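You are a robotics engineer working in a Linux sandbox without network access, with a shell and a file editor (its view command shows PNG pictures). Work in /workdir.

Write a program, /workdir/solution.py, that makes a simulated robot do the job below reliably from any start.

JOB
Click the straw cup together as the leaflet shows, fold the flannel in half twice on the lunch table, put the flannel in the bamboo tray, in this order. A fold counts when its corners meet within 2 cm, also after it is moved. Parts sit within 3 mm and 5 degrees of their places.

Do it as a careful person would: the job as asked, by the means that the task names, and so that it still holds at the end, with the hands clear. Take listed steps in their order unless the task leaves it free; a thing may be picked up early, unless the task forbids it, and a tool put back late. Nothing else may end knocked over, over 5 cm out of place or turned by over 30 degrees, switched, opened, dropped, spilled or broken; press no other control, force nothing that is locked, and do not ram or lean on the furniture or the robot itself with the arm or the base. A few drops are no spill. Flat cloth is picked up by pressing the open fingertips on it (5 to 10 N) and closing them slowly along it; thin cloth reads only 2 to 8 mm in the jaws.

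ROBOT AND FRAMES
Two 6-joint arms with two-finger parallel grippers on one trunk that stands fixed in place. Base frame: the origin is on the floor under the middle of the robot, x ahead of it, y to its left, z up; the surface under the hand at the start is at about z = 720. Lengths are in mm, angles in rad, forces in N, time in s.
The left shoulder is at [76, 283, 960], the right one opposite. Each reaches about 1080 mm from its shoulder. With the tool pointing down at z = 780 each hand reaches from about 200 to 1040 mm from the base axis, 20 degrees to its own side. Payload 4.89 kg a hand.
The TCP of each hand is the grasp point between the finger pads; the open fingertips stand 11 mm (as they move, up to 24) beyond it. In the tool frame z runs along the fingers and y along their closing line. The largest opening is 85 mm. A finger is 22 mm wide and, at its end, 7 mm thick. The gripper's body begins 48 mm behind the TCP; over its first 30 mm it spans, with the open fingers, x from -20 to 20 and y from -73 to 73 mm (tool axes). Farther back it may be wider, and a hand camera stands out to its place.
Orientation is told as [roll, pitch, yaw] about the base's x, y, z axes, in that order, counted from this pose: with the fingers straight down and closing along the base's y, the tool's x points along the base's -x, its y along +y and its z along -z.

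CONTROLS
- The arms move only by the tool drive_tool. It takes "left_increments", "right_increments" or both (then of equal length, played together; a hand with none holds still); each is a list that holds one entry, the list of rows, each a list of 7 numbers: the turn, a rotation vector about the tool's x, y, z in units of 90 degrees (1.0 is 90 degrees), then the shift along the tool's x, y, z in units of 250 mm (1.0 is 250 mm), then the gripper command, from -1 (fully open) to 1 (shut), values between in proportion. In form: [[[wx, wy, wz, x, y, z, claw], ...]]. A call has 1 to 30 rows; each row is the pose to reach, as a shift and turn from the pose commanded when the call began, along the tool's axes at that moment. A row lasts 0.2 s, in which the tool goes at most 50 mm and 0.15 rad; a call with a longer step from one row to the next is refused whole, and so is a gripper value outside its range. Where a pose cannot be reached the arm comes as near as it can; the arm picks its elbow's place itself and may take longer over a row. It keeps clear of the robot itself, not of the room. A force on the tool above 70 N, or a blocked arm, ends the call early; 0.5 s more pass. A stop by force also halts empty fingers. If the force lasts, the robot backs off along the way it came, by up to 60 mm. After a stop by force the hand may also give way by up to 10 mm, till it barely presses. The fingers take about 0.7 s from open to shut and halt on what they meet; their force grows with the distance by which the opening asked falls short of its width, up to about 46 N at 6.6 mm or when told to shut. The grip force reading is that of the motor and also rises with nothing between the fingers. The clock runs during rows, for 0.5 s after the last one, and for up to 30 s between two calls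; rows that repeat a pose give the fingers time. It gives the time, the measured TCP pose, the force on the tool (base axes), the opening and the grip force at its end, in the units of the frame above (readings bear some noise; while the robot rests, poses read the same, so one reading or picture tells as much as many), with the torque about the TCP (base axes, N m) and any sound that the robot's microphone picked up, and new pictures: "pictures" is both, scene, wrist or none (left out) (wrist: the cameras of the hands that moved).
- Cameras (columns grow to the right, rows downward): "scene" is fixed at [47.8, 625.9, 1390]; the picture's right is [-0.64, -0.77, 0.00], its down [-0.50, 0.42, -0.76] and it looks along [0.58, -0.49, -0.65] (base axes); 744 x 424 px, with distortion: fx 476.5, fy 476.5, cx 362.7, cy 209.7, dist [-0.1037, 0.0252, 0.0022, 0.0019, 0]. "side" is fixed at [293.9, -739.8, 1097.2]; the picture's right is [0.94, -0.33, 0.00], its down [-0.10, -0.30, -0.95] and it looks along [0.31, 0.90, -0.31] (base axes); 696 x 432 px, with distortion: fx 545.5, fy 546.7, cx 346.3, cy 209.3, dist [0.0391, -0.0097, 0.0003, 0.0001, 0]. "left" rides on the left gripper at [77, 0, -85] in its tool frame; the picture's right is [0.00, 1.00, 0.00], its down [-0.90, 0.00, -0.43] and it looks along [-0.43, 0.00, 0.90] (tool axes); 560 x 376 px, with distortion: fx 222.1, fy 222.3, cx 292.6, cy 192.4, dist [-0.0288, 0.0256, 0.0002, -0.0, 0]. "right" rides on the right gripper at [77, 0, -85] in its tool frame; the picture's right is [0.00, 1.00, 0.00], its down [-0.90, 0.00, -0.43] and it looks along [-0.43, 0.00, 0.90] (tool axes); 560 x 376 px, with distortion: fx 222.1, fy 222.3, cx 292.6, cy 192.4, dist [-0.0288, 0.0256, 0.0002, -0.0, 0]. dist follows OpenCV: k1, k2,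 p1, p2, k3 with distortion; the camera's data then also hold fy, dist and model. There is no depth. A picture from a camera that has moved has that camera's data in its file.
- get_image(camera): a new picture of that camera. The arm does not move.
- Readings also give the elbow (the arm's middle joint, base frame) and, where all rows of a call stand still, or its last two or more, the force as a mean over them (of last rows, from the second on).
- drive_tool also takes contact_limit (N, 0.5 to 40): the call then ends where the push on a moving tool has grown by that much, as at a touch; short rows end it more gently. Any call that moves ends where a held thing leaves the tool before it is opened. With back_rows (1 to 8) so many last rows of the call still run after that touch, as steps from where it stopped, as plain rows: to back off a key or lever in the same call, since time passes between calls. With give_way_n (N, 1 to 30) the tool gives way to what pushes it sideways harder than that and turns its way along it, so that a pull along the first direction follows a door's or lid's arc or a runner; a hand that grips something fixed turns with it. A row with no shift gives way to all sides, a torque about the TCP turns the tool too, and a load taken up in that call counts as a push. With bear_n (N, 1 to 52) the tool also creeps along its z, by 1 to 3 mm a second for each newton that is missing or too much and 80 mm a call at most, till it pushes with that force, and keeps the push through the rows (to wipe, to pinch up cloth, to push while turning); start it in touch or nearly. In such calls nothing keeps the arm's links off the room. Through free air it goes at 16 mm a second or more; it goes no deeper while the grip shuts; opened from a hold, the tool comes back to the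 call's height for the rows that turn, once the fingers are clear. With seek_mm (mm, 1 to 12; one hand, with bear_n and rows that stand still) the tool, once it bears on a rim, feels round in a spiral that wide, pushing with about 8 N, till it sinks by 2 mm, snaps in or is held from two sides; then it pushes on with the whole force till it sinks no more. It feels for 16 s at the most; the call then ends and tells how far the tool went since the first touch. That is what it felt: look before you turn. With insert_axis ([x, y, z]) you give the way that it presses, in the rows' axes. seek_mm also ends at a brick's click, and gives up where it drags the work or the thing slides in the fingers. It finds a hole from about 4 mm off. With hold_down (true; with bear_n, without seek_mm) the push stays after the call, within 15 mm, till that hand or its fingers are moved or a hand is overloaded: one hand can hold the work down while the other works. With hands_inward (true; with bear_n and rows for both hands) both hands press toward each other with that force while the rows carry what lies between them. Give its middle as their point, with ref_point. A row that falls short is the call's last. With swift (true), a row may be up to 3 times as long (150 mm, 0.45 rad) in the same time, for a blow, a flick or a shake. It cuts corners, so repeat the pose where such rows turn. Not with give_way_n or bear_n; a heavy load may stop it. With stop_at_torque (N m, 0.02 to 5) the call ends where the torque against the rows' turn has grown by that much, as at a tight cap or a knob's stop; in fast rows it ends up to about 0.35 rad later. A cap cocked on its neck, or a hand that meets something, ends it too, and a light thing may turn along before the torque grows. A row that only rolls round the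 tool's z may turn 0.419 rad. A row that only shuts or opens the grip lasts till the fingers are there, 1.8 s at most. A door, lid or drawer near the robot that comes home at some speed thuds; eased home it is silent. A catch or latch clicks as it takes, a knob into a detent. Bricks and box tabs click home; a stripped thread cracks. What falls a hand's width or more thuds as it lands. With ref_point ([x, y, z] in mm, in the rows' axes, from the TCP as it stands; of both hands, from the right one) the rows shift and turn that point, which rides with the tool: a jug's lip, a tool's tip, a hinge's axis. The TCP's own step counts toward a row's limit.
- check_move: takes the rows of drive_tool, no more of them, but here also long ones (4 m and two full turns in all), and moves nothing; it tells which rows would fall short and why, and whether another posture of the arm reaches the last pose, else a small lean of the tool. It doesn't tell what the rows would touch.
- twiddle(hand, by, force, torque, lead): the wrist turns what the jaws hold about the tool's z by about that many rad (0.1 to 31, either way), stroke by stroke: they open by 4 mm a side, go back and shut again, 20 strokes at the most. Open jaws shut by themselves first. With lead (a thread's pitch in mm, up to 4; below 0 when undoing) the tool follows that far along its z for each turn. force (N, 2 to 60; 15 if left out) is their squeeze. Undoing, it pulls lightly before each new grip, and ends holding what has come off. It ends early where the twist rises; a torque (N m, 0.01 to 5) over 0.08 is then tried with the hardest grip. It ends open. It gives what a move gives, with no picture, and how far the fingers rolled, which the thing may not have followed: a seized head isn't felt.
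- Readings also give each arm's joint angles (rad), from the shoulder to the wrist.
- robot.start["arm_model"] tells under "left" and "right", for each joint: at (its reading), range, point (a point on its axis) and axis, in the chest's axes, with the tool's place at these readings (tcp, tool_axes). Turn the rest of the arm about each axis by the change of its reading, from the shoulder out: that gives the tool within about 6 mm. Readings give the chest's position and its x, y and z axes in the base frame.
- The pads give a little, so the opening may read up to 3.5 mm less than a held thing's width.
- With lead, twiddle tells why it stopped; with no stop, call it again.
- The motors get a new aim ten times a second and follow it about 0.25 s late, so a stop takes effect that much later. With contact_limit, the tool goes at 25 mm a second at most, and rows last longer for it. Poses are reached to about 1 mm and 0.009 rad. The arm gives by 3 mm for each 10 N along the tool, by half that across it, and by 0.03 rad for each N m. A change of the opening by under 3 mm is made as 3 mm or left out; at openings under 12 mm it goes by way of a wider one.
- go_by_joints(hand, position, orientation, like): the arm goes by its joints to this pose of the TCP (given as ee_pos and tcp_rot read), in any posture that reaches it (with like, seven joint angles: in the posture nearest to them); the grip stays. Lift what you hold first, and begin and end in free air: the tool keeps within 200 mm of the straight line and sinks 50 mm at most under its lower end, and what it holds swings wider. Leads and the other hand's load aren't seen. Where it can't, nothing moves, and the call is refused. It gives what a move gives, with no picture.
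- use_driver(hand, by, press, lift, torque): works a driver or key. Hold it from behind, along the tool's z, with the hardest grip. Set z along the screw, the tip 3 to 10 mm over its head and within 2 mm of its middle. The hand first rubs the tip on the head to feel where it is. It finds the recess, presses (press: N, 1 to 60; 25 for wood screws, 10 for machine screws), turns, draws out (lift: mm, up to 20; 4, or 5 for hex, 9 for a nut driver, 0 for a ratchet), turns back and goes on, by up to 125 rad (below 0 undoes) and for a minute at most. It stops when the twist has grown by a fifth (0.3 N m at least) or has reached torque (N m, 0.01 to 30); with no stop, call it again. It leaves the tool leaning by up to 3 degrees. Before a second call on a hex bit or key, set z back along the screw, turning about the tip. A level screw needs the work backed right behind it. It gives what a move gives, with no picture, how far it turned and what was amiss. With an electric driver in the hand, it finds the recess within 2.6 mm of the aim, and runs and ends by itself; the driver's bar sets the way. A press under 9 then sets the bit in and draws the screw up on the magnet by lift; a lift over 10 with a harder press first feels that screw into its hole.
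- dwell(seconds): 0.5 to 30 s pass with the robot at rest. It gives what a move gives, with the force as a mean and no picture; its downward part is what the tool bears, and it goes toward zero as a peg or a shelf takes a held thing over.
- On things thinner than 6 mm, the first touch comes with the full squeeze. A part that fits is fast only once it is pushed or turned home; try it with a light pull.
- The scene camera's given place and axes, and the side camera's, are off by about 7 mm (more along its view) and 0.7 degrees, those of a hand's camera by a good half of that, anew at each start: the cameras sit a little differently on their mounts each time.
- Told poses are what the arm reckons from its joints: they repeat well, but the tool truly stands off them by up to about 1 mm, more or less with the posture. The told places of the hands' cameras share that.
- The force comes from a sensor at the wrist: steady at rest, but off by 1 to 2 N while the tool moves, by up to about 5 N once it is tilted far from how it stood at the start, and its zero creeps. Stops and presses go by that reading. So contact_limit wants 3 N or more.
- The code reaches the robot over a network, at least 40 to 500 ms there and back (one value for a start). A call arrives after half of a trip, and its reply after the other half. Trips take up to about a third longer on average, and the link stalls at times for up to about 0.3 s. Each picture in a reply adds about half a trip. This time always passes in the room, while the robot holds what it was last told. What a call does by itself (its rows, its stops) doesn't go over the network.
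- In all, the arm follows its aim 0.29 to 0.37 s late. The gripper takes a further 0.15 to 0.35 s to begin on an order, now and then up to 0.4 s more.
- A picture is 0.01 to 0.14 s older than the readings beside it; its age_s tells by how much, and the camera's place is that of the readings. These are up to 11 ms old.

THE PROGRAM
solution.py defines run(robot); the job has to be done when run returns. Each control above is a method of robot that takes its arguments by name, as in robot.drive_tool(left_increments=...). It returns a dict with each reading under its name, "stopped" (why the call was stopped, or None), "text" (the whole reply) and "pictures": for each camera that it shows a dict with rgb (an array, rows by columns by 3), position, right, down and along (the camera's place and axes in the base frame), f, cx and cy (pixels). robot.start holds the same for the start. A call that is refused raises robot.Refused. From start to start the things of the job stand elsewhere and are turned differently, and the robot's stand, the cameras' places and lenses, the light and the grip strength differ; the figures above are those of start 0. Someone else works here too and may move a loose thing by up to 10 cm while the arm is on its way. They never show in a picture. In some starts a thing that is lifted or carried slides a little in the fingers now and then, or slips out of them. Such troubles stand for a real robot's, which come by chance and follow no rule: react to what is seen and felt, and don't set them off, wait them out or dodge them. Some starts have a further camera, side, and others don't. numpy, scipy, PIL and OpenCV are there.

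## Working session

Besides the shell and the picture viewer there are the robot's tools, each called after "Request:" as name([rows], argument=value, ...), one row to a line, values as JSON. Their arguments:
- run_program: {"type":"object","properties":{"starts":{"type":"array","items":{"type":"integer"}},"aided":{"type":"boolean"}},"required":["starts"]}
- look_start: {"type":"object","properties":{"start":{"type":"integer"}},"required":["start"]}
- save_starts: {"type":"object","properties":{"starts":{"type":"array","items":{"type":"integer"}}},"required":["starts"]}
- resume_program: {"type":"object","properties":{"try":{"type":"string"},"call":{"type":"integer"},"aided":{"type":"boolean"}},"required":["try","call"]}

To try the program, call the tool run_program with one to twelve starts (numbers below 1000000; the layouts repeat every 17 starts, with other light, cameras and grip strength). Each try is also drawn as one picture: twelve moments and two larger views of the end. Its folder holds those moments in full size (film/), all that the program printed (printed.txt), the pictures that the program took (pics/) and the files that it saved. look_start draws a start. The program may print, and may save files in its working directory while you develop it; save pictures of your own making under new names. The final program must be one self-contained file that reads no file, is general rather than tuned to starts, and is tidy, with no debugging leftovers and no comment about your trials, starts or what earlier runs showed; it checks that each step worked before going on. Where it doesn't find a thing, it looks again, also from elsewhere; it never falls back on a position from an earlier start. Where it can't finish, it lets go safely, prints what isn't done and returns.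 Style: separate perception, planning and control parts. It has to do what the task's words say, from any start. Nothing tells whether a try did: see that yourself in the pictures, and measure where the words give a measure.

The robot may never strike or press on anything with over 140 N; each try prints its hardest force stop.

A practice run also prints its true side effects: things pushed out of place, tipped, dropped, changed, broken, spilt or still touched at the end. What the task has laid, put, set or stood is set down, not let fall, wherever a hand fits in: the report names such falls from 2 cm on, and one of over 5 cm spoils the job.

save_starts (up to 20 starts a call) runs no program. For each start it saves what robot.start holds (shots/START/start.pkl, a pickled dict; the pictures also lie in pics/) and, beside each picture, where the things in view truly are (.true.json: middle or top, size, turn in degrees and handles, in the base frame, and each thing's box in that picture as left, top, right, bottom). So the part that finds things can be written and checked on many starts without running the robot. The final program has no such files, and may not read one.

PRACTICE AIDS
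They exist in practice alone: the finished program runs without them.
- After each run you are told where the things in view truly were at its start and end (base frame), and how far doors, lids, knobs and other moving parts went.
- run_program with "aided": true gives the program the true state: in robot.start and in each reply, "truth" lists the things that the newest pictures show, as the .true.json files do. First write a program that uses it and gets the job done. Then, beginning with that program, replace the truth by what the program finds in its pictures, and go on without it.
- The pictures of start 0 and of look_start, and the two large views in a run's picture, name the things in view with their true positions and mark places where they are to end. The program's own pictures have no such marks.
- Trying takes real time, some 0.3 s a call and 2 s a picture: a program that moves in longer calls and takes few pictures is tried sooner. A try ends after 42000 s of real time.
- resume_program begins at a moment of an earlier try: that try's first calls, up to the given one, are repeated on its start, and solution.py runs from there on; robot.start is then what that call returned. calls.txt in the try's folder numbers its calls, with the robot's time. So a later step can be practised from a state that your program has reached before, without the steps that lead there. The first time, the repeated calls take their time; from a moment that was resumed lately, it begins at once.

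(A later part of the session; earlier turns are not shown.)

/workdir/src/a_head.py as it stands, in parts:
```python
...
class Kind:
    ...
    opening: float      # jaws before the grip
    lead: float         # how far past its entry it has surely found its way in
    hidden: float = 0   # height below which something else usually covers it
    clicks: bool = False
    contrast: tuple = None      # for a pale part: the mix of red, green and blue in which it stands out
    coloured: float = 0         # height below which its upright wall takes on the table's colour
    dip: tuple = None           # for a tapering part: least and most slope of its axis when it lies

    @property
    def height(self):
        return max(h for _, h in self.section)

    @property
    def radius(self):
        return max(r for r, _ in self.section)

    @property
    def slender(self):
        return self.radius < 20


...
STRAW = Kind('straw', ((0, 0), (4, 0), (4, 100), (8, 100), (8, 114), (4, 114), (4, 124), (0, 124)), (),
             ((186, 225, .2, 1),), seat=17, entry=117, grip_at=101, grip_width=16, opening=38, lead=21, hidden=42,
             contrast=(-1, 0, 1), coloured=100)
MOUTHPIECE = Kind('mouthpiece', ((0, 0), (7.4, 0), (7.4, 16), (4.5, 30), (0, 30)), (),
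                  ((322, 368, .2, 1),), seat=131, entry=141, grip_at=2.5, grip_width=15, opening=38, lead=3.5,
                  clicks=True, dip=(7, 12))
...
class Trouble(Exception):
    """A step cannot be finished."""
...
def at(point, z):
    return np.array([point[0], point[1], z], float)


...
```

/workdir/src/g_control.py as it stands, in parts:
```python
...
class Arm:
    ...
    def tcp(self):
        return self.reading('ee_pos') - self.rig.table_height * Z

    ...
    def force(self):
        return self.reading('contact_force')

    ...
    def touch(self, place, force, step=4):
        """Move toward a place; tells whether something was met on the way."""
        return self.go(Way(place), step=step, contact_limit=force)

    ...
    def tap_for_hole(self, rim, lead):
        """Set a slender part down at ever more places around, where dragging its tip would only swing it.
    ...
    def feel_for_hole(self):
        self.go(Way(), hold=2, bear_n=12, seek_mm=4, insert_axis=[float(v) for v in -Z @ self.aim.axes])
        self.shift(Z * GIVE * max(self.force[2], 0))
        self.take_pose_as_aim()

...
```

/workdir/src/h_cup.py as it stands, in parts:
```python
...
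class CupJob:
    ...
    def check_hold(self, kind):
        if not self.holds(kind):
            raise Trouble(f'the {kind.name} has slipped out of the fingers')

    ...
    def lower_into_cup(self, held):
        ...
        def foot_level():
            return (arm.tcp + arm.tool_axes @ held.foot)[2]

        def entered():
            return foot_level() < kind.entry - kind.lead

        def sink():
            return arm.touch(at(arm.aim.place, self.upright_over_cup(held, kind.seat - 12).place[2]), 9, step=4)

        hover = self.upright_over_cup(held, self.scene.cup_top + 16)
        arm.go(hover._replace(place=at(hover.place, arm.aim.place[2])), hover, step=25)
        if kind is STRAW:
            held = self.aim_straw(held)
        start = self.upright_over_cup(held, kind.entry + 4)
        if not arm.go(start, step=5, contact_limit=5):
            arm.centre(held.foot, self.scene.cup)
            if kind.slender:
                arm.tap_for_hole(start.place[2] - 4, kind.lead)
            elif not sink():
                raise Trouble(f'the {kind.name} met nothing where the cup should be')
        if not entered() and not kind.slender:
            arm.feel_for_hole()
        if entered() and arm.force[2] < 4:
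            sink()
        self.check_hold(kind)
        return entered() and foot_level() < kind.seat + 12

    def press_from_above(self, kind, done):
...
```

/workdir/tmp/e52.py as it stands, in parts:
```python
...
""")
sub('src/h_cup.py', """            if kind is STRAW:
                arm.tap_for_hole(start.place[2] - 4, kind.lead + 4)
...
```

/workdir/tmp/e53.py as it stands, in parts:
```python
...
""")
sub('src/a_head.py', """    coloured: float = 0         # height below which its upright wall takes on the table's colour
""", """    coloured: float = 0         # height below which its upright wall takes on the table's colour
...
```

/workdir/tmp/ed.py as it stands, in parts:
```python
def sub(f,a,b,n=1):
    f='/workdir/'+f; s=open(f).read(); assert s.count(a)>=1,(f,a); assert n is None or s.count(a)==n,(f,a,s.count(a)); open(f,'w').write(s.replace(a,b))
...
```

Request:
run_program(starts=[631,514,524,516], aided=true)

```text
start 631: the program ran to its end; ended at 2132 s after 1000 calls; force stops 0; side effects: none; picture: runs/066_start631/film.png
truly, at the start (base frame, mm): two-handled cup holder middle [623.0, -55.0, 756.0], turned -2.0 degrees; white cup liner middle [590.0, -217.0, 773.0], turned -90.0 degrees; purple name band middle [587.0, -313.0, 735.0], turned -90.0 degrees; blue straw middle [595.0, -390.0, 790.0], turned -90.0 degrees; yellow cup lid middle [500.0, -220.0, 742.0], turned -90.0 degrees; pink mouthpiece middle [495.0, -305.0, 743.0], turned -90.0 degrees; green straw cover middle [500.0, -375.0, 762.0], turned -90.0 degrees; flannel middle [545.0, 143.0, 740.0], its own corners [[450.0, 157.0, 723.0], [532.0, 83.0, 723.0], [719.0, 176.0, 723.0], [507.0, 241.0, 757.0]], 35% lying open; lunch table top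 [700.0, 50.0, 720.0], turned 180.0 degrees; cloth tray top [563.0, 322.0, 725.0], turned -93.0 degrees; cup parts board middle [545.0, -295.0, 742.0], turned -90.0 degrees; bamboo tray middle [563.0, 322.0, 729.0], turned -93.0 degrees; straw cup leaflet middle [868.0, 147.0, 853.0], turned -104.0 degrees
truly, at the end (base frame, mm): two-handled cup holder middle [400.0, -468.0, 756.0], turned -90.0 degrees; white cup liner middle [401.0, -468.0, 773.0], turned -20.0 degrees; purple name band middle [401.0, -468.0, 773.0], turned -74.0 degrees; blue straw middle [402.0, -469.0, 799.0], turned -81.0 degrees; yellow cup lid middle [401.0, -468.0, 823.0], turned -81.0 degrees; pink mouthpiece middle [495.0, -305.0, 743.0], turned -108.0 degrees; green straw cover middle [500.0, -375.0, 762.0], turned -90.0 degrees; flannel middle [545.0, 143.0, 740.0], its own corners [[450.0, 157.0, 723.0], [532.0, 83.0, 723.0], [719.0, 176.0, 723.0], [507.0, 241.0, 757.0]], 35% lying open; lunch table top [700.0, 50.0, 720.0], turned 180.0 degrees; cloth tray top [563.0, 322.0, 725.0], turned -93.0 degrees; cup parts board middle [545.0, -295.0, 742.0], turned -90.0 degrees; bamboo tray middle [563.0, 322.0, 729.0], turned -93.0 degrees; straw cup leaflet middle [868.0, 147.0, 853.0], turned -104.0 degrees
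Not done: click the cup together (the mouthpiece catches on the rim).

start 514: the program ran to its end; ended at 482 s after 240 calls; force stops 0; side effects: none; picture: runs/066_start514/film.png
truly, at the start (base frame, mm): two-handled cup holder middle [733.0, -114.0, 756.0], turned 162.0 degrees; white cup liner middle [740.0, -267.0, 773.0], turned -90.0 degrees; purple name band middle [737.0, -363.0, 735.0], turned -90.0 degrees; blue straw middle [745.0, -440.0, 790.0], turned -90.0 degrees; yellow cup lid middle [650.0, -270.0, 742.0], turned -90.0 degrees; pink mouthpiece middle [586.0, -273.0, 728.0], turned -20.0 degrees; green straw cover middle [650.0, -425.0, 762.0], turned -90.0 degrees; flannel middle [695.0, 95.0, 738.0], its own corners [[599.0, 107.0, 723.0], [682.0, 33.0, 723.0], [871.0, 126.0, 723.0], [661.0, 201.0, 725.0]], 38% lying open; lunch table top [850.0, 0.0, 720.0], turned 180.0 degrees; cloth tray top [611.0, 342.0, 725.0], turned -60.0 degrees; bamboo tray middle [611.0, 342.0, 729.0], turned -60.0 degrees; cup parts board middle [695.0, -345.0, 742.0], turned -90.0 degrees
truly, at the end (base frame, mm): two-handled cup holder middle [549.0, -519.0, 756.0], turned 88.0 degrees; white cup liner middle [550.0, -519.0, 773.0], turned -179.0 degrees; purple name band middle [550.0, -519.0, 773.0], turned 129.0 degrees; blue straw middle [550.0, -519.0, 799.0], turned -98.0 degrees; yellow cup lid middle [550.0, -519.0, 823.0], turned -83.0 degrees; pink mouthpiece middle [550.0, -519.0, 866.0], turned -113.0 degrees; green straw cover middle [550.0, -519.0, 855.0], turned 150.0 degrees; flannel middle [695.0, 95.0, 738.0], its own corners [[599.0, 107.0, 723.0], [682.0, 33.0, 723.0], [871.0, 126.0, 723.0], [661.0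, 201.0, 725.0]], 38% lying open; lunch table top [850.0, 0.0, 720.0], turned 180.0 degrees; cloth tray top [611.0, 342.0, 725.0], turned -60.0 degrees; cup parts board middle [695.0, -345.0, 742.0], turned -90.0 degrees; bamboo tray middle [611.0, 342.0, 729.0], turned -60.0 degrees

start 524: the program ran to its end; ended at 1873 s after 1067 calls; force stops 0; side effects: none; picture: runs/066_start524/film.png
truly, at the start (base frame, mm): two-handled cup holder middle [623.0, -136.0, 756.0], turned 17.0 degrees; white cup liner middle [640.0, -267.0, 773.0], turned -90.0 degrees; purple name band middle [637.0, -363.0, 735.0], turned -90.0 degrees; blue straw middle [645.0, -440.0, 790.0], turned -90.0 degrees; yellow cup lid middle [550.0, -270.0, 742.0], turned -90.0 degrees; pink mouthpiece middle [699.0, -269.0, 728.0], turned -23.0 degrees; green straw cover middle [550.0, -425.0, 762.0], turned -90.0 degrees; flannel middle [596.0, 94.0, 739.0], its own corners [[500.0, 107.0, 723.0], [582.0, 33.0, 723.0], [770.0, 128.0, 723.0], [566.0, 200.0, 724.0]], 36% lying open; lunch table top [750.0, 0.0, 720.0], turned -180.0 degrees; cloth tray top [584.0, 307.0, 725.0], turned -105.0 degrees; bamboo tray middle [584.0, 307.0, 729.0], turned -105.0 degrees; straw cup leaflet middle [914.0, 86.0, 853.0], turned -83.0 degrees; cup parts board middle [595.0, -345.0, 742.0], turned -90.0 degrees
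truly, at the end (base frame, mm): two-handled cup holder middle [444.0, -520.0, 756.0], turned 87.0 degrees; white cup liner middle [443.0, -521.0, 773.0], turned -30.0 degrees; purple name band middle [443.0, -521.0, 773.0], turned -83.0 degrees; blue straw middle [444.0, -521.0, 799.0], turned -96.0 degrees; yellow cup lid middle [443.0, -521.0, 823.0], turned -94.0 degrees; pink mouthpiece middle [685.0, -272.0, 727.0], turned -93.0 degrees; green straw cover middle [545.0, -427.0, 762.0], turned -86.0 degrees; flannel middle [596.0, 94.0, 739.0], its own corners [[500.0, 107.0, 723.0], [582.0, 33.0, 723.0], [770.0, 128.0, 723.0], [566.0, 200.0, 724.0]], 36% lying open; lunch table top [750.0, 0.0, 720.0], turned -180.0 degrees; cloth tray top [584.0, 307.0, 725.0], turned -105.0 degrees; cup parts board middle [574.0, -348.0, 742.0], turned -83.0 degrees; bamboo tray middle [584.0, 307.0, 729.0], turned -105.0 degrees; straw cup leaflet middle [914.0, 86.0, 853.0], turned -83.0 degrees
Not done: click the cup together (the mouthpiece catches on the rim).

start 516: the program ran to its end; ended at 568 s after 230 calls; force stops 0; side effects: none; picture: runs/066_start516/film.png
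truly, at the start (base frame, mm): two-handled cup holder middle [713.0, -18.0, 756.0], turned 83.0 degrees; white cup liner middle [745.0, -168.0, 773.0], turned -84.0 degrees; purple name band middle [751.0, -263.0, 735.0], turned -84.0 degrees; blue straw middle [767.0, -339.0, 790.0], turned -84.0 degrees; yellow cup lid middle [656.0, -179.0, 742.0], turned -84.0 degrees; pink mouthpiece middle [577.0, -191.0, 728.0], turned -60.0 degrees; green straw cover middle [671.0, -334.0, 762.0], turned -84.0 degrees; flannel middle [695.0, 195.0, 738.0], its own corners [[599.0, 207.0, 723.0], [682.0, 133.0, 723.0], [871.0, 226.0, 723.0], [665.0, 300.0, 724.0]], 37% lying open; lunch table top [850.0, 100.0, 720.0], turned 180.0 degrees; cloth tray top [651.0, 406.0, 725.0], turned -83.0 degrees; cup parts board middle [708.0, -250.0, 742.0], turned -84.0 degrees; bamboo tray middle [651.0, 406.0, 729.0], turned -83.0 degrees
truly, at the end (base frame, mm): two-handled cup holder middle [548.0, -433.0, 756.0], turned 94.0 degrees; white cup liner middle [547.0, -432.0, 773.0], turned -167.0 degrees; purple name band middle [547.0, -433.0, 773.0], turned -73.0 degrees; blue straw middle [548.0, -431.0, 799.0], turned -104.0 degrees; yellow cup lid middle [547.0, -432.0, 823.0], turned -68.0 degrees; pink mouthpiece middle [548.0, -431.0, 866.0], turned 65.0 degrees; green straw cover middle [547.0, -432.0, 855.0], turned 8.0 degrees; flannel middle [695.0, 195.0, 738.0], its own corners [[599.0, 207.0, 723.0], [682.0, 133.0, 723.0], [871.0, 226.0, 723.0], [665.0, 300.0, 724.0]], 37% lying open; lunch table top [850.0, 100.0, 720.0], turned 180.0 degrees; cloth tray top [651.0, 406.0, 725.0], turned -83.0 degrees; cup parts board middle [708.0, -250.0, 742.0], turned -84.0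 degrees; bamboo tray middle [651.0, 406.0, 729.0], turned -83.0 degrees
```

```bash
cd /workdir; ls runs/066_start631 runs/066_start524; grep -n "mouthpiece" runs/066_start631/log.txt | head -20; wc -l runs/066_start631/log.txt
```

```text
runs/066_start524:
calls.txt
film
film.png
log.txt
pics
printed.txt
solution.py

runs/066_start631:
calls.txt
film
film.png
log.txt
pics
printed.txt
solution.py
10:<< search mouthpiece mouthpiece mid [496.7, -301.3, 19.9] ax [0.034, 0.008, 0.999] ERR [1.7, 3.7, -3.1] tilt 2/0
24:<< search mouthpiece mouthpiece mid [497.6, -300.1, 22.1] ax [0.017, 0.036, 0.999] ERR [2.6, 4.9, -0.9] tilt 2/0
31:<< search mouthpiece mouthpiece mid [495.1, -304.8, 21.3] ax [0.005, 0.013, 1.0] ERR [0.1, 0.2, -1.7] tilt 1/0
40:   SEEN mouthpiece mid [495.2, -304.1, 23.0] ax [0.0, 0.0, 1.0] ERR [0.2, 0.9, 0.0] tilt 0/0
227:>> add mouthpiece
228:>> pick_up mouthpiece
229:>> reach_for mouthpiece
230:>> look_closely mouthpiece
234:<< search mouthpiece mouthpiece mid [495.1, -304.2, 21.9] ax [-0.004, 0.003, 1.0] ERR [0.1, 0.8, -1.1] tilt 0/0
235:<< look_closely  mouthpiece mid [494.9, -304.0, 23.0] ax [0.0, 0.0, 1.0] ERR [-0.1, 1.0, 0.0] tilt 0/0
239:   AGREE 0.83 mouthpiece mid [494.8, -304.3, 23.0] ax [-0.002, 0.001, 1.0] ERR [-0.2, 0.7, 0.0] tilt 0/0
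240:<< reach_for  (mouthpiece mid [494.9, -304.0, 23.0] ax [0.0, 0.0, 1.0] ERR [-0.1, 1.0, 0.0] tilt 0/0, Way([494.9, -304.0, 34.5] yaw -40 lean 0))
242:<< pick_up  (mouthpiece mid [0.2, 0.0, 11.1] ax [-0.004, 0.0, -1.0], Way([494.9, -304.0, 34.5] yaw -40 lean 0))
243:>> bring_over_cup mouthpiece mid [0.2, 0.0, 11.1] ax [-0.004, 0.0, -1.0]
248:<< bring_over_cup  mouthpiece mid [-0.4, 0.0, 10.3] ax [-0.008, 0.0, -1.0]
249:   HELD mouthpiece mid [476.1, -465.2, 174.3] ax [0.006, 0.002, 1.0] ERR [0.1, -0.2, 1.3] tilt 0/1
250:>> lower_into_cup mouthpiece mid [-0.4, 0.0, 10.3] ax [-0.008, 0.0, -1.0]
297:>> bring_over_cup mouthpiece mid [-0.4, 0.0, 10.3] ax [-0.008, 0.0, -1.0]
302:<< bring_over_cup  mouthpiece mid [-0.4, 0.1, 10.3] ax [-0.006, 0.0, -1.0]
303:   HELD mouthpiece mid [478.8, -466.2, 173.7] ax [-0.003, 0.0, 1.0] ERR [-0.2, -0.2, 0.7] tilt 0/1
1429 runs/066_start631/log.txt
```

```bash
cd /workdir && sed -n 250,305p runs/066_start631/log.txt | cut -c1-220; echo ......; grep -n "lower_into_cup mouthpiece" runs/066_start524/log.txt | head -3; n=$(grep -n ">> lower_into_cup mouthpiece" runs/066_start524/log.txt | head -1 | cut -d: -f1); sed -n "$((n-3)),$((n+30))p" runs/066_start524/log.txt | cut -c1-220
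```

```text
>> lower_into_cup mouthpiece mid [-0.4, 0.0, 10.3] ax [-0.008, 0.0, -1.0]
   302.4 r n5 [400.0, -466.2, 182.3] > [400.2, -465.7, 182.1] y-0 l1 F[0.3, -0.2, -0.2] g14.7/44.8  
   304.1 r n3 [400.0, -466.2, 170.3] > [400.6, -465.7, 170.5] y-0 l1 F[-0.3, 0.3, 0.2] g14.7/45.1 5  
   305.6 r n2 [399.4, -466.6, 170.3] > [399.5, -466.2, 170.6] y-0 l1 F[0.0, 0.1, 0.2] g14.7/44.5  
   307.1 r n2 [399.9, -466.6, 170.3] > [399.5, -466.2, 170.6] y-0 l1 F[0.0, 0.1, 0.1] g14.7/45.0  
   308.6 r n2 [400.3, -466.5, 170.3] > [400.4, -465.9, 170.7] y-0 l1 F[0.0, 0.1, 0.0] g14.7/44.8  
>> tap_for_hole 166.30 3.50
   310.2 r n3 [400.3, -466.5, 170.3] > [400.4, -465.9, 170.7] y-0 l1 F[-0.2, 0.3, 0.1] g14.7/45.0  
   312.1 r n8 [400.3, -466.5, 158.8] > [400.5, -466.4, 167.2] y0 l1 F[-0.2, 0.2, 1.1] g14.7/44.6 3.5 stopped in row 5 (right hand): the force on the tool changed by as much as  
   313.8 r n3 [402.1, -466.5, 170.3] > [401.9, -466.0, 170.1] y-0 l1 F[0.0, -0.2, -0.6] g14.7/45.5  
   315.6 r n8 [402.1, -466.5, 158.8] > [402.1, -465.8, 167.1] y-0 l1 F[0.1, -0.1, 0.8] g14.7/44.6 3.5 stopped in row 4 (right hand): the force on the tool changed by as much as  
   317.3 r n3 [401.2, -465.0, 170.3] > [402.0, -466.0, 170.2] y-0 l1 F[0.3, -0.1, -0.5] g14.7/44.9  
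   319.2 r n8 [401.2, -465.0, 158.8] > [401.8, -465.8, 167.3] y-0 l1 F[0.0, 0.0, 0.6] g14.7/45.0 3.5 stopped in row 5 (right hand): the force on the tool changed by as much as  
   320.8 r n3 [399.4, -465.0, 170.3] > [399.3, -464.6, 170.1] y-0 l1 F[0.0, 0.0, 0.1] g14.7/44.8  
   322.8 r n8 [399.4, -465.0, 158.8] > [399.3, -464.4, 167.1] y-0 l1 F[0.2, -0.1, 0.4] g14.7/44.7 3.5 stopped in row 5 (right hand): the force on the tool changed by as much as  
   324.4 r n3 [398.5, -466.5, 170.3] > [398.3, -466.8, 170.6] y-0 l1 F[0.2, 0.1, -0.3] g14.7/44.7  
   326.7 r n8 [398.5, -466.5, 158.8] > [398.5, -466.8, 164.3] y0 l1 F[-0.3, 0.0, 0.0] g14.7/45.0 3.5 stopped in row 7 (right hand): the force on the tool changed by as much as  
   328.4 r n3 [399.4, -468.1, 170.3] > [398.9, -467.9, 170.9] y0 l1 F[0.2, 0.4, -0.3] g14.7/44.6  
   330.6 r n8 [399.4, -468.1, 158.8] > [399.0, -468.5, 164.9] y-0 l1 F[0.1, 0.0, 0.6] g14.7/44.9 3.5 stopped in row 7 (right hand): the force on the tool changed by as much as  
   332.3 r n3 [401.2, -468.1, 170.3] > [401.0, -467.9, 171.0] y0 l1 F[-0.3, -0.3, -0.2] g14.7/44.7  
   334.3 r n8 [401.2, -468.1, 158.8] > [401.6, -467.5, 167.2] y-0 l1 F[-0.1, -0.2, 0.8] g14.7/45.1 3.5 stopped in row 5 (right hand): the force on the tool changed by as much as  
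   336.1 r n3 [403.9, -466.5, 170.3] > [403.6, -466.8, 170.0] y-0 l1 F[0.0, 0.0, 0.0] g14.7/44.7  
   337.9 r n8 [403.9, -466.5, 158.8] > [403.6, -467.0, 167.1] y0 l1 F[-0.2, 0.2, 1.0] g14.7/45.2 3.5 stopped in row 5 (right hand): the force on the tool changed by as much as  
   339.6 r n3 [403.5, -464.7, 170.3] > [404.1, -464.7, 169.9] y0 l1 F[-0.1, -0.4, -0.1] g14.7/45.1  
   341.5 r n8 [403.5, -464.7, 158.8] > [404.1, -464.5, 167.2] y0 l1 F[0.1, -0.1, 0.4] g14.7/44.4 3.5 stopped in row 5 (right hand): the force on the tool changed by as much as  
   343.2 r n3 [402.1, -463.4, 170.3] > [402.0, -463.5, 170.1] y0 l1 F[-0.2, -0.3, -0.1] g14.7/44.8  
   345.1 r n8 [402.1, -463.4, 158.8] > [401.7, -463.2, 167.2] y0 l1 F[-0.3, -0.3, 1.2] g14.7/44.7 3.5 stopped in row 5 (right hand): the force on the tool changed by as much as  
   346.8 r n3 [400.3, -462.9, 170.3] > [400.0, -462.9, 170.2] y0 l1 F[0.2, 0.0, -0.3] g14.7/45.1  
   348.8 r n8 [400.3, -462.9, 158.8] > [399.9, -462.8, 167.2] y0 l1 F[0.0, 0.2, 0.7] g14.7/44.5 3.5 stopped in row 5 (right hand): the force on the tool changed by as much as  
   350.4 r n3 [398.5, -463.4, 170.3] > [399.3, -464.2, 169.7] y0 l1 F[-0.3, -0.1, -0.3] g14.7/45.1  
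   352.3 r n8 [398.5, -463.4, 158.8] > [399.0, -463.7, 167.2] y-0 l1 F[0.1, 0.0, 0.6] g14.7/44.8 3.5 stopped in row 5 (right hand): the force on the tool changed by as much as  
   354.0 r n3 [397.2, -464.7, 170.3] > [397.2, -464.5, 170.3] y-0 l1 F[-0.1, 0.0, -0.3] g14.7/44.8  
   355.8 r n8 [397.2, -464.7, 158.8] > [397.1, -464.4, 167.1] y0 l1 F[-0.4, -0.1, 0.8] g14.7/44.5 3.5 stopped in row 4 (right hand): the force on the tool changed by as much as  
   357.5 r n3 [396.7, -466.5, 170.3] > [397.3, -467.1, 169.9] y0 l1 F[-0.2, 0.1, -0.2] g14.7/44.5  
   359.4 r n8 [396.7, -466.5, 158.8] > [397.0, -466.9, 167.2] y-0 l1 F[-0.1, 0.1, 0.9] g14.7/44.6 3.5 stopped in row 5 (right hand): the force on the tool changed by as much as  
   361.1 r n3 [397.2, -468.3, 170.3] > [397.2, -467.8, 170.0] y-0 l1 F[-0.3, -0.1, 0.0] g14.7/44.6  
   363.0 r n8 [397.2, -468.3, 158.8] > [397.2, -467.6, 167.2] y-0 l1 F[0.0, 0.0, 0.7] g14.7/45.0 3.5 stopped in row 4 (right hand): the force on the tool changed by as much as  
   364.7 r n3 [398.5, -469.6, 170.3] > [398.4, -470.7, 169.9] y-0 l1 F[-0.2, -0.1, -0.1] g14.7/44.6  
   366.5 r n8 [398.5, -469.6, 158.8] > [398.3, -470.3, 167.2] y0 l1 F[-0.1, 0.0, 1.1] g14.7/44.4 3.5 stopped in row 5 (right hand): the force on the tool changed by as much as  
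   368.2 r n3 [400.3, -470.1, 170.3] > [400.6, -469.9, 170.3] y0 l1 F[-0.2, -0.3, -0.3] g14.7/45.0  
   370.0 r n8 [400.3, -470.1, 158.8] > [400.3, -469.8, 167.1] y0 l1 F[0.0, 0.1, 0.5] g14.7/44.5 3.5 stopped in row 5 (right hand): the force on the tool changed by as much as  
   371.8 r n3 [402.1, -469.6, 170.3] > [402.5, -470.0, 170.5] y0 l1 F[-0.2, -0.1, -0.2] g14.7/44.1  
   373.7 r n8 [402.1, -469.6, 158.8] > [402.3, -469.9, 167.4] y-0 l1 F[-0.3, 0.1, 0.4] g14.7/44.7 3.5 stopped in row 5 (right hand): the force on the tool changed by as much as  
   375.4 r n3 [403.5, -468.3, 170.3] > [403.1, -467.8, 170.1] y-0 l1 F[-0.2, -0.3, 0.1] g14.7/44.9  
   377.3 r n8 [403.5, -468.3, 158.8] > [402.9, -467.9, 167.1] y-0 l1 F[-0.2, 0.1, 0.7] g14.7/44.7 3.5 stopped in row 5 (right hand): the force on the tool changed by as much as  
<< lower_into_cup  False
   378.8 r n2 [402.9, -467.9, 192.1] > [402.8, -467.6, 192.0] y-0 l1 F[0.0, 0.1, -0.6] g14.7/44.4  
>> bring_over_cup mouthpiece mid [-0.4, 0.0, 10.3] ax [-0.008, 0.0, -1.0]
>> sight_cup straw . 25.30
   381.3 r n7 [478.2, -466.1, 184.3] > [478.3, -466.3, 183.9] y0 l1 F[-0.2, -0.2, -0.3] g14.7/44.6 wrist  
<< sight_cup  .
   SEEN straw mid [400.2, -466.9, 79.0] ax [0.0, 0.0, 1.0] ERR [0.2, 1.1, 0.0] tilt 0/0
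<< bring_over_cup  mouthpiece mid [-0.4, 0.1, 10.3] ax [-0.006, 0.0, -1.0]
   HELD mouthpiece mid [478.8, -466.2, 173.7] ax [-0.003, 0.0, 1.0] ERR [-0.2, -0.2, 0.7] tilt 0/1
>> lower_into_cup mouthpiece mid [-0.4, 0.1, 10.3] ax [-0.006, 0.0, -1.0]
   383.7 r n5 [399.7, -466.9, 182.3] > [400.2, -467.0, 181.6] y-0 l0 F[0.2, -0.2, -0.3] g14.7/44.3  
......
308:>> lower_into_cup mouthpiece mid [-3.0, 0.0, 21.0] ax [-0.937, 0.0, -0.348]
360:>> lower_into_cup mouthpiece mid [-4.2, 0.0, 21.7] ax [-0.937, 0.0, -0.349]
412:>> lower_into_cup mouthpiece mid [-4.4, 0.0, 22.7] ax [-0.937, 0.0, -0.348]
   330.4 r n20 [441.1, -543.2, 211.3] > [441.3, -543.4, 211.2] y75 l70 F[1.8, -1.1, 0.1] g14.4/44.1 wrist  
<< bring_over_cup  mouthpiece mid [-3.0, 0.0, 21.0] ax [-0.937, 0.0, -0.348]
   HELD mouthpiece mid [446.7, -523.3, 206.9] ax [-0.0, -0.01, 1.0] ERR [-0.3, -0.3, -0.1] tilt 1/2
>> lower_into_cup mouthpiece mid [-3.0, 0.0, 21.0] ax [-0.937, 0.0, -0.348]
   331.9 r n3 [441.3, -542.5, 176.5] > [441.2, -542.2, 176.0] y75 l69 F[1.6, -1.1, 0.8] g14.4/44.0  
   333.2 r n3 [441.3, -542.5, 164.5] > [441.0, -542.2, 164.0] y75 l69 F[1.5, -1.2, 1.0] g14.4/43.8 5  
   334.4 r n2 [441.6, -542.7, 164.5] > [441.9, -542.8, 164.0] y75 l69 F[1.5, -1.1, 0.8] g14.4/43.7  
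   335.6 r n2 [441.0, -542.3, 164.5] > [441.2, -542.1, 163.8] y75 l69 F[1.7, -1.2, 1.0] g14.4/43.8  
   336.8 r n2 [441.1, -542.6, 164.5] > [441.2, -542.1, 163.8] y75 l69 F[1.5, -1.3, 1.0] g14.4/43.4  
>> tap_for_hole 160.47 3.50
   338.1 r n3 [441.1, -542.6, 164.5] > [441.2, -542.1, 163.8] y75 l69 F[1.4, -1.3, 1.1] g14.4/43.5  
   340.2 r n8 [441.1, -542.6, 153.0] > [441.3, -542.5, 157.9] y75 l70 F[1.5, -1.3, 1.3] g14.4/43.9 3.5 stopped in row 7 (right hand): the force on the tool changed by as much as  
   341.6 r n3 [442.9, -542.6, 164.5] > [442.7, -542.6, 164.8] y75 l70 F[1.5, -1.1, 0.2] g14.4/44.3  
   343.2 r n8 [442.9, -542.6, 153.0] > [442.9, -542.6, 161.1] y75 l70 F[1.6, -0.8, 1.8] g14.4/43.1 3.5 stopped in row 5 (right hand): the force on the tool changed by as much as  
   344.6 r n3 [442.0, -541.1, 164.5] > [441.3, -541.6, 164.6] y75 l70 F[1.5, -0.9, 0.6] g14.4/44.1  
   346.1 r n8 [442.0, -541.1, 153.0] > [441.7, -541.5, 161.3] y75 l70 F[1.3, -1.6, 2.4] g14.4/43.8 3.5 stopped in row 5 (right hand): the force on the tool changed by as much as  
   347.5 r n3 [440.2, -541.1, 164.5] > [440.8, -540.7, 164.3] y75 l70 F[1.6, -1.3, 0.1] g14.4/44.0  
   349.1 r n8 [440.2, -541.1, 153.0] > [440.7, -540.6, 161.4] y75 l70 F[1.5, -1.2, 2.2] g14.4/43.5 3.5 stopped in row 5 (right hand): the force on the tool changed by as much as  
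   350.5 r n3 [439.3, -542.6, 164.5] > [438.7, -543.0, 164.4] y75 l70 F[1.6, -1.0, 0.4] g14.4/44.2  
   352.0 r n8 [439.3, -542.6, 153.0] > [438.7, -543.0, 161.3] y75 l70 F[1.6, -1.2, 2.2] g14.4/43.9 3.5 stopped in row 5 (right hand): the force on the tool changed by as much as  
   353.4 r n3 [440.2, -544.2, 164.5] > [440.0, -544.3, 164.6] y75 l70 F[1.5, -1.1, 0.3] g14.4/43.8  
   355.0 r n8 [440.2, -544.2, 153.0] > [440.0, -544.4, 161.1] y75 l70 F[1.3, -1.3, 2.2] g14.4/44.2 3.5 stopped in row 5 (right hand): the force on the tool changed by as much as  
   356.4 r n3 [442.0, -544.2, 164.5] > [442.1, -543.6, 164.6] y75 l70 F[1.6, -0.9, 0.3] g14.4/43.8  
   357.9 r n8 [442.0, -544.2, 153.0] > [442.4, -543.8, 161.0] y75 l70 F[1.5, -1.0, 1.1] g14.4/43.7 3.5 stopped in row 5 (right hand): the force on the tool changed by as much as  
   359.3 r n3 [444.7, -542.6, 164.5] > [444.5, -542.9, 164.6] y75 l70 F[1.3, -1.0, 0.0] g14.4/44.0  
   360.9 r n8 [444.7, -542.6, 153.0] > [444.3, -543.0, 161.0] y75 l70 F[1.5, -1.2, 1.4] g14.4/44.0 3.5 stopped in row 5 (right hand): the force on the tool changed by as much as  
   362.3 r n3 [444.2, -540.8, 164.5] > [444.5, -540.3, 164.2] y75 l70 F[1.5, -1.4, 0.5] g14.4/43.6  
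   363.9 r n8 [444.2, -540.8, 153.0] > [444.5, -540.1, 161.0] y75 l70 F[1.5, -1.4, 1.5] g14.4/43.7 3.5 stopped in row 5 (right hand): the force on the tool changed by as much as  
   365.2 r n3 [442.9, -539.5, 164.5] > [443.0, -540.3, 164.1] y75 l70 F[1.6, -1.0, 0.3] g14.4/43.9  
   366.8 r n8 [442.9, -539.5, 153.0] > [442.9, -540.2, 161.2] y75 l70 F[1.5, -1.0, 2.5] g14.4/43.5 3.5 stopped in row 5 (right hand): the force on the tool changed by as much as  
   368.2 r n3 [441.1, -539.0, 164.5] > [440.5, -539.3, 164.2] y75 l70 F[2.0, -1.4, 0.1] g14.4/43.9  
   369.8 r n8 [441.1, -539.0, 153.0] > [440.6, -539.3, 161.4] y75 l70 F[1.4, -0.7, 1.7] g14.4/44.2 3.5 stopped in row 5 (right hand): the force on the tool changed by as much as  
   371.1 r n3 [439.3, -539.5, 164.5] > [439.2, -539.5, 164.5] y75 l70 F[1.6, -1.0, 0.5] g14.4/44.0  
   372.8 r n8 [439.3, -539.5, 153.0] > [439.2, -539.2, 161.3] y75 l70 F[1.4, -1.1, 1.0] g14.4/43.7 3.5 stopped in row 5 (right hand): the force on the tool changed by as much as  
```

```bash
cd /workdir && for s in 514 516; do n=$(grep -n ">> lower_into_cup mouthpiece" runs/066_start$s/log.txt | head -1 | cut -d: -f1); sed -n "$((n-1)),$((n+22))p" runs/066_start$s/log.txt | cut -c1-220; echo; done; diff src_062/g_control.py src/g_control.py
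```

```text
   HELD mouthpiece mid [549.7, -516.7, 205.7] ax [0.002, 0.0, 1.0] ERR [0.7, 1.3, -0.3] tilt 0/0
>> lower_into_cup mouthpiece mid [-2.3, -0.0, 22.7] ax [-0.986, -0.0, -0.164]
   321.6 r n3 [544.2, -539.4, 173.5] > [544.0, -540.0, 173.2] y75 l81 F[0.3, 0.6, -2.4] g14.8/29.2  
   322.9 r n3 [544.2, -539.4, 161.5] > [543.7, -539.5, 161.4] y75 l81 F[0.1, 0.7, -2.2] g14.8/28.8 5  
   324.0 r n2 [544.6, -539.3, 161.5] > [543.7, -539.5, 161.5] y75 l81 F[-0.1, 1.0, -2.5] g14.8/28.4  
   325.1 r n2 [544.9, -539.2, 161.5] > [543.7, -539.5, 161.5] y75 l81 F[-0.1, 1.0, -2.2] g14.8/29.3  
   326.2 r n2 [545.3, -539.1, 161.5] > [544.8, -539.3, 161.3] y75 l81 F[-0.3, 0.9, -2.3] g14.8/29.4  
>> tap_for_hole 157.47 3.50
   327.5 r n3 [545.3, -539.1, 161.5] > [544.8, -539.3, 161.3] y75 l81 F[0.0, 1.0, -2.3] g14.8/28.6  
   329.3 r n8 [545.3, -539.1, 150.0] > [544.4, -539.3, 155.1] y74 l81 F[-0.3, 1.1, -2.8] g14.8/29.4 3.5 stopped in row 7 (right hand): the force on the tool changed by as much as  
   330.6 r n3 [547.1, -539.1, 161.5] > [547.4, -538.9, 161.6] y74 l81 F[-0.7, 0.8, -2.7] g14.8/28.9  
   332.5 r n8 [547.1, -539.1, 150.0] > [547.3, -538.8, 155.4] y75 l81 F[-0.5, 1.1, -2.0] g14.8/28.3 3.5 stopped in row 7 (right hand): the force on the tool changed by as much as  
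   333.8 r n3 [546.2, -537.5, 161.5] > [546.0, -538.1, 161.6] y75 l81 F[0.1, 0.6, -3.2] g14.8/28.8  
   335.8 r n8 [546.2, -537.5, 150.0] > [545.9, -538.1, 155.3] y75 l81 F[-0.7, 0.9, -2.0] g14.8/28.6 3.5 stopped in row 7 (right hand): the force on the tool changed by as much as  
   337.1 r n3 [544.4, -537.5, 161.5] > [544.7, -537.4, 161.5] y75 l81 F[0.1, 0.9, -3.3] g14.8/28.5  
   339.0 r n8 [544.4, -537.5, 150.0] > [544.5, -537.5, 155.3] y75 l81 F[-0.2, 0.7, -3.0] g14.8/28.9 3.5 stopped in row 7 (right hand): the force on the tool changed by as much as  
   340.3 r n3 [543.5, -539.1, 161.5] > [543.3, -539.8, 161.6] y75 l81 F[-0.4, 1.0, -3.1] g14.8/29.1  
   342.3 r n8 [543.5, -539.1, 150.0] > [543.4, -539.6, 155.0] y75 l81 F[0.0, 0.9, -3.0] g14.8/29.1 3.5 stopped in row 7 (right hand): the force on the tool changed by as much as  
   343.6 r n3 [544.4, -540.6, 161.5] > [544.6, -540.1, 162.0] y75 l81 F[-0.7, 1.0, -3.3] g14.8/28.7  
   345.6 r n8 [544.4, -540.6, 150.0] > [544.6, -540.0, 154.6] y75 l81 F[-0.4, 1.2, -2.6] g14.8/28.9 3.5 stopped in row 7 (right hand): the force on the tool changed by as much as  
   346.9 r n3 [546.2, -540.6, 161.5] > [546.0, -540.9, 161.6] y75 l81 F[-0.5, 1.3, -3.6] g14.8/28.2  
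   349.1 r n8 [546.2, -540.6, 150.0] > [545.4, -540.6, 153.5] y75 l81 F[-0.4, 1.3, -1.6] g14.8/28.2 3.5 stopped in row 8 (right hand): the force on the tool changed by as much as  
   350.2 r n5 [545.4, -540.6, 135.5] > [545.5, -540.9, 151.9] y75 l81 F[-0.3, 0.9, -2.9] g14.8/28.6 9 stopped in row 3 (right hand): the force on the tool changed by as much as  
<< lower_into_cup  True

   HELD mouthpiece mid [547.6, -432.3, 204.5] ax [-0.003, -0.012, 1.0] ERR [-0.4, -0.3, -3.5] tilt 1/2
>> lower_into_cup mouthpiece mid [-2.2, -0.1, 20.5] ax [-0.986, -0.0, -0.165]
   358.1 r n3 [547.5, -410.4, 173.2] > [548.3, -410.6, 172.7] y-90 l80 F[-1.4, -1.3, -1.7] g14.8/42.6  
   359.8 r n3 [547.5, -410.4, 161.2] > [548.3, -410.6, 160.1] y-90 l80 F[-1.4, -1.3, -1.8] g14.8/42.8 5  
   361.4 r n2 [546.7, -410.2, 161.2] > [548.2, -410.6, 160.2] y-90 l80 F[-0.9, -1.1, -1.5] g14.8/43.1  
   362.9 r n2 [546.0, -410.0, 161.2] > [546.9, -410.2, 160.3] y-90 l80 F[-1.1, -1.2, -1.6] g14.8/43.3  
   364.5 r n2 [546.7, -410.2, 161.2] > [546.9, -410.2, 160.3] y-90 l80 F[-1.0, -1.5, -1.7] g14.8/43.3  
>> tap_for_hole 157.19 3.50
   366.2 r n3 [546.7, -410.2, 161.2] > [546.9, -410.2, 160.3] y-90 l80 F[-0.9, -1.3, -1.5] g14.8/43.0  
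   368.9 r n8 [546.7, -410.2, 149.7] > [547.5, -411.0, 151.0] y-90 l80 F[-0.9, -1.2, -1.5] g14.8/42.5 3.5 stopped in row 8 (right hand): the force on the tool changed by as much as  
   370.7 r n4 [547.5, -411.0, 135.2] > [547.4, -411.2, 148.0] y-90 l81 F[-1.4, -1.5, -1.9] g14.8/42.6 9 stopped in row 4 (right hand): the force on the tool changed by as much as  
<< lower_into_cup  True
>> press 14.00 -1.90 .
   372.3 r n2 [547.4, -411.2, 147.0] > [547.5, -411.3, 147.1] y-90 l80 F[-1.5, -1.3, -1.9] g14.8/42.9  
   373.9 r n2 [547.4, -411.2, 145.3] > [547.8, -411.4, 146.8] y-90 l80 F[-2.0, -2.1, 4.3] g14.8/42.8  
   375.5 r n2 [547.4, -411.2, 144.1] > [548.0, -410.6, 146.4] y-90 l81 F[-2.2, -2.6, 8.6] g14.8/42.5  
   376.9 r n2 [547.4, -411.2, 143.6] > [548.1, -410.5, 146.4] y-90 l81 F[-1.7, -2.7, 8.6] g14.8/42.4  
   378.5 r n2 [547.4, -411.2, 143.0] > [548.0, -410.9, 146.2] y-90 l81 F[-1.9, -2.0, 12.0] g14.8/43.0  
   379.8 r n1 [547.4, -411.2, 147.2] > [547.9, -410.6, 146.8] y-90 l80 F[-1.3, -1.8, -1.3] g14.8/42.9  
   381.8 r n2 [547.4, -411.2, 147.2] > [547.9, -410.6, 146.9] y-90 l80 F[-1.2, -1.3, -2.6] g37.7/0.1  
   384.2 r n6 [547.4, -379.2, 232.5] > [547.1, -379.3, 232.3] y-90 l80 F[-0.8, -1.3, -2.3] g37.7/0.0  
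>> press_from_above mouthpiece .
   388.2 r n14 [547.4, -431.0, 206.7] > [547.2, -430.7, 206.6] y-90 l0 F[0.5, 0.7, 0.2] g0.0/34.7  
   390.5 r n7 [547.4, -431.0, 178.7] > [547.7, -430.8, 190.1] y-90 l0 F[0.1, 0.3, 1.8] g0.0/33.3 4 stopped in row 6 (right hand): the force on the tool changed by as much as  

114,115c114,115
<     def tap_for_hole(self, rim, depth):
<         """Set a long part down at ever more places around, where dragging its tip would only swing it.
---
>     def tap_for_hole(self, rim, lead):
>         """Set a slender part down at ever more places around, where dragging its tip would only swing it.
117c117
<         rim is the hand's level when the tip meets the rim. It ends where the tip goes past that, by depth at most.
---
>         rim is the hand's level when the tip meets the rim. It ends where the tip goes well past that.
123c123
<             if not self.touch(at(middle + offset, rim - depth), 3.5, step=1.5) or self.tcp[2] < rim - 9:
---
>             if not self.touch(at(middle + offset, rim - lead - 4), 3.5, step=1.5) or self.tcp[2] < rim - min(lead, 9):
```

```bash
cd /workdir/tmp && cat ed.py && cat > e54.py <<'EOF'
from ed import sub
sub('src/a_head.py', '''
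    @property
    def slender(self):
        return self.radius < 20
''', '')
sub('src/g_control.py', '''    def tap_for_hole(self, rim, lead):
        """Set a slender part down at ever more places around, where dragging its tip would only swing it.

        rim is the hand's level when the tip meets the rim. It ends where the tip goes well past that.
        """''', '''    def tap_for_hole(self, rim, enough, depth):
        """Set a slender part down at ever more places around, where dragging its tip would only swing it.

        rim is the hand's level when the tip meets the rim. Tells whether the tip has gone enough past that;
        it goes by depth at most.
        """''')
sub('src/g_control.py', '''            if not self.touch(at(middle + offset, rim - lead - 4), 3.5, step=1.5) or self.tcp[2] < rim - min(lead, 9):
                return
''', '''            if not self.touch(at(middle + offset, rim - depth), 3.5, step=1.5) or self.tcp[2] < rim - enough:
                return True
        return False
''')
sub('src/h_cup.py', '''            if kind.slender:
                arm.tap_for_hole(start.place[2] - 4, kind.lead)
            elif not sink():
                raise Trouble(f'the {kind.name} met nothing where the cup should be')
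        if not entered() and not kind.slender:
            arm.feel_for_hole()
        if entered() and arm.force[2] < 4:
            sink()
        self.check_hold(kind)
        return entered() and foot_level() < kind.seat + 12
''', '''            if kind is STRAW:
                arm.tap_for_hole(start.place[2] - 4, 9, kind.lead + 4)
            elif not sink():
                raise Trouble(f'the {kind.name} met nothing where the cup should be')
        inside = entered()
        if not inside and kind is MOUTHPIECE:
            inside = arm.tap_for_hole(arm.tcp[2], 1.4, kind.lead + 4)
        elif not inside and kind is not STRAW:
            arm.feel_for_hole()
            inside = entered()
        if inside and arm.force[2] < 4:
            sink()
        self.check_hold(kind)
        return inside and foot_level() < kind.seat + 12
''')
EOF
python3 e54.py && cd .. && awk 'length>120 {print FILENAME": "FNR}' src/*.py; grep -n slender src/*.py; python3 tmp/build.py dbg && timeout 300 python3 tmp/mock.py 3 2>&1 | tail -3; python3 tmp/build.py && cp solution.py tmp/clean_067.py.txt
```

```text
def sub(f,a,b,n=1):
    f='/workdir/'+f; s=open(f).read(); assert s.count(a)>=1,(f,a); assert n is None or s.count(a)==n,(f,a,s.count(a)); open(f,'w').write(s.replace(a,b))
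def cut(f,a,b,new):
    f='/workdir/'+f; s=open(f).read(); i=s.index(a); j=s.index(b,i+1) if b else len(s); open(f,'w').write(s[:i]+new+s[j:])
src/g_control.py:115:        """Set a slender part down at ever more places around, where dragging its tip would only swing it.
2278 lines
Not done: put the flannel in the tray (the flannel has fallen onto the tray).
3 time 613 calls 230 pics 59 {'holder': [545.0, -478.0, 7.0], 'mouthpiece': [545.0, -478.0, 120.0], 'cover': [545.0, -478.0, 90.0]}
2191 lines
```

Request:
run_program(starts=[631])

```text
start 631: the program ran to its end; ended at 694 s after 237 calls; force stops 0; side effects: none; picture: runs/067_start631/film.png
truly, at the start (base frame, mm): two-handled cup holder middle [623.0, -55.0, 756.0], turned -2.0 degrees; white cup liner middle [590.0, -217.0, 773.0], turned -90.0 degrees; purple name band middle [587.0, -313.0, 735.0], turned -90.0 degrees; blue straw middle [595.0, -390.0, 790.0], turned -90.0 degrees; yellow cup lid middle [500.0, -220.0, 742.0], turned -90.0 degrees; pink mouthpiece middle [495.0, -305.0, 743.0], turned -90.0 degrees; green straw cover middle [500.0, -375.0, 762.0], turned -90.0 degrees; flannel middle [545.0, 143.0, 740.0], its own corners [[450.0, 157.0, 723.0], [532.0, 83.0, 723.0], [719.0, 176.0, 723.0], [507.0, 241.0, 757.0]], 35% lying open; lunch table top [700.0, 50.0, 720.0], turned 180.0 degrees; cloth tray top [563.0, 322.0, 725.0], turned -93.0 degrees; cup parts board middle [545.0, -295.0, 742.0], turned -90.0 degrees; bamboo tray middle [563.0, 322.0, 729.0], turned -93.0 degrees; straw cup leaflet middle [868.0, 147.0, 853.0], turned -104.0 degrees
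truly, at the end (base frame, mm): two-handled cup holder middle [397.0, -467.0, 756.0], turned -90.0 degrees; white cup liner middle [397.0, -466.0, 773.0], turned -16.0 degrees; purple name band middle [396.0, -467.0, 773.0], turned -75.0 degrees; blue straw middle [397.0, -467.0, 799.0], turned -91.0 degrees; yellow cup lid middle [397.0, -466.0, 823.0], turned -77.0 degrees; pink mouthpiece middle [397.0, -467.0, 866.0], turned -56.0 degrees; green straw cover middle [397.0, -466.0, 855.0], turned -90.0 degrees; flannel middle [560.0, 321.0, 740.0], its own corners [[632.0, 383.0, 728.0], [633.0, 379.0, 748.0], [636.0, 380.0, 742.0], [634.0, 387.0, 738.0]], 26% lying open; lunch table top [700.0, 50.0, 720.0], turned 180.0 degrees; cloth tray top [563.0, 322.0, 725.0], turned -93.0 degrees; bamboo tray middle [563.0, 322.0, 729.0], turned -93.0 degrees; cup parts board middle [545.0, -295.0, 742.0], turned -90.0 degrees; straw cup leaflet middle [868.0, 147.0, 853.0], turned -104.0 degrees
```

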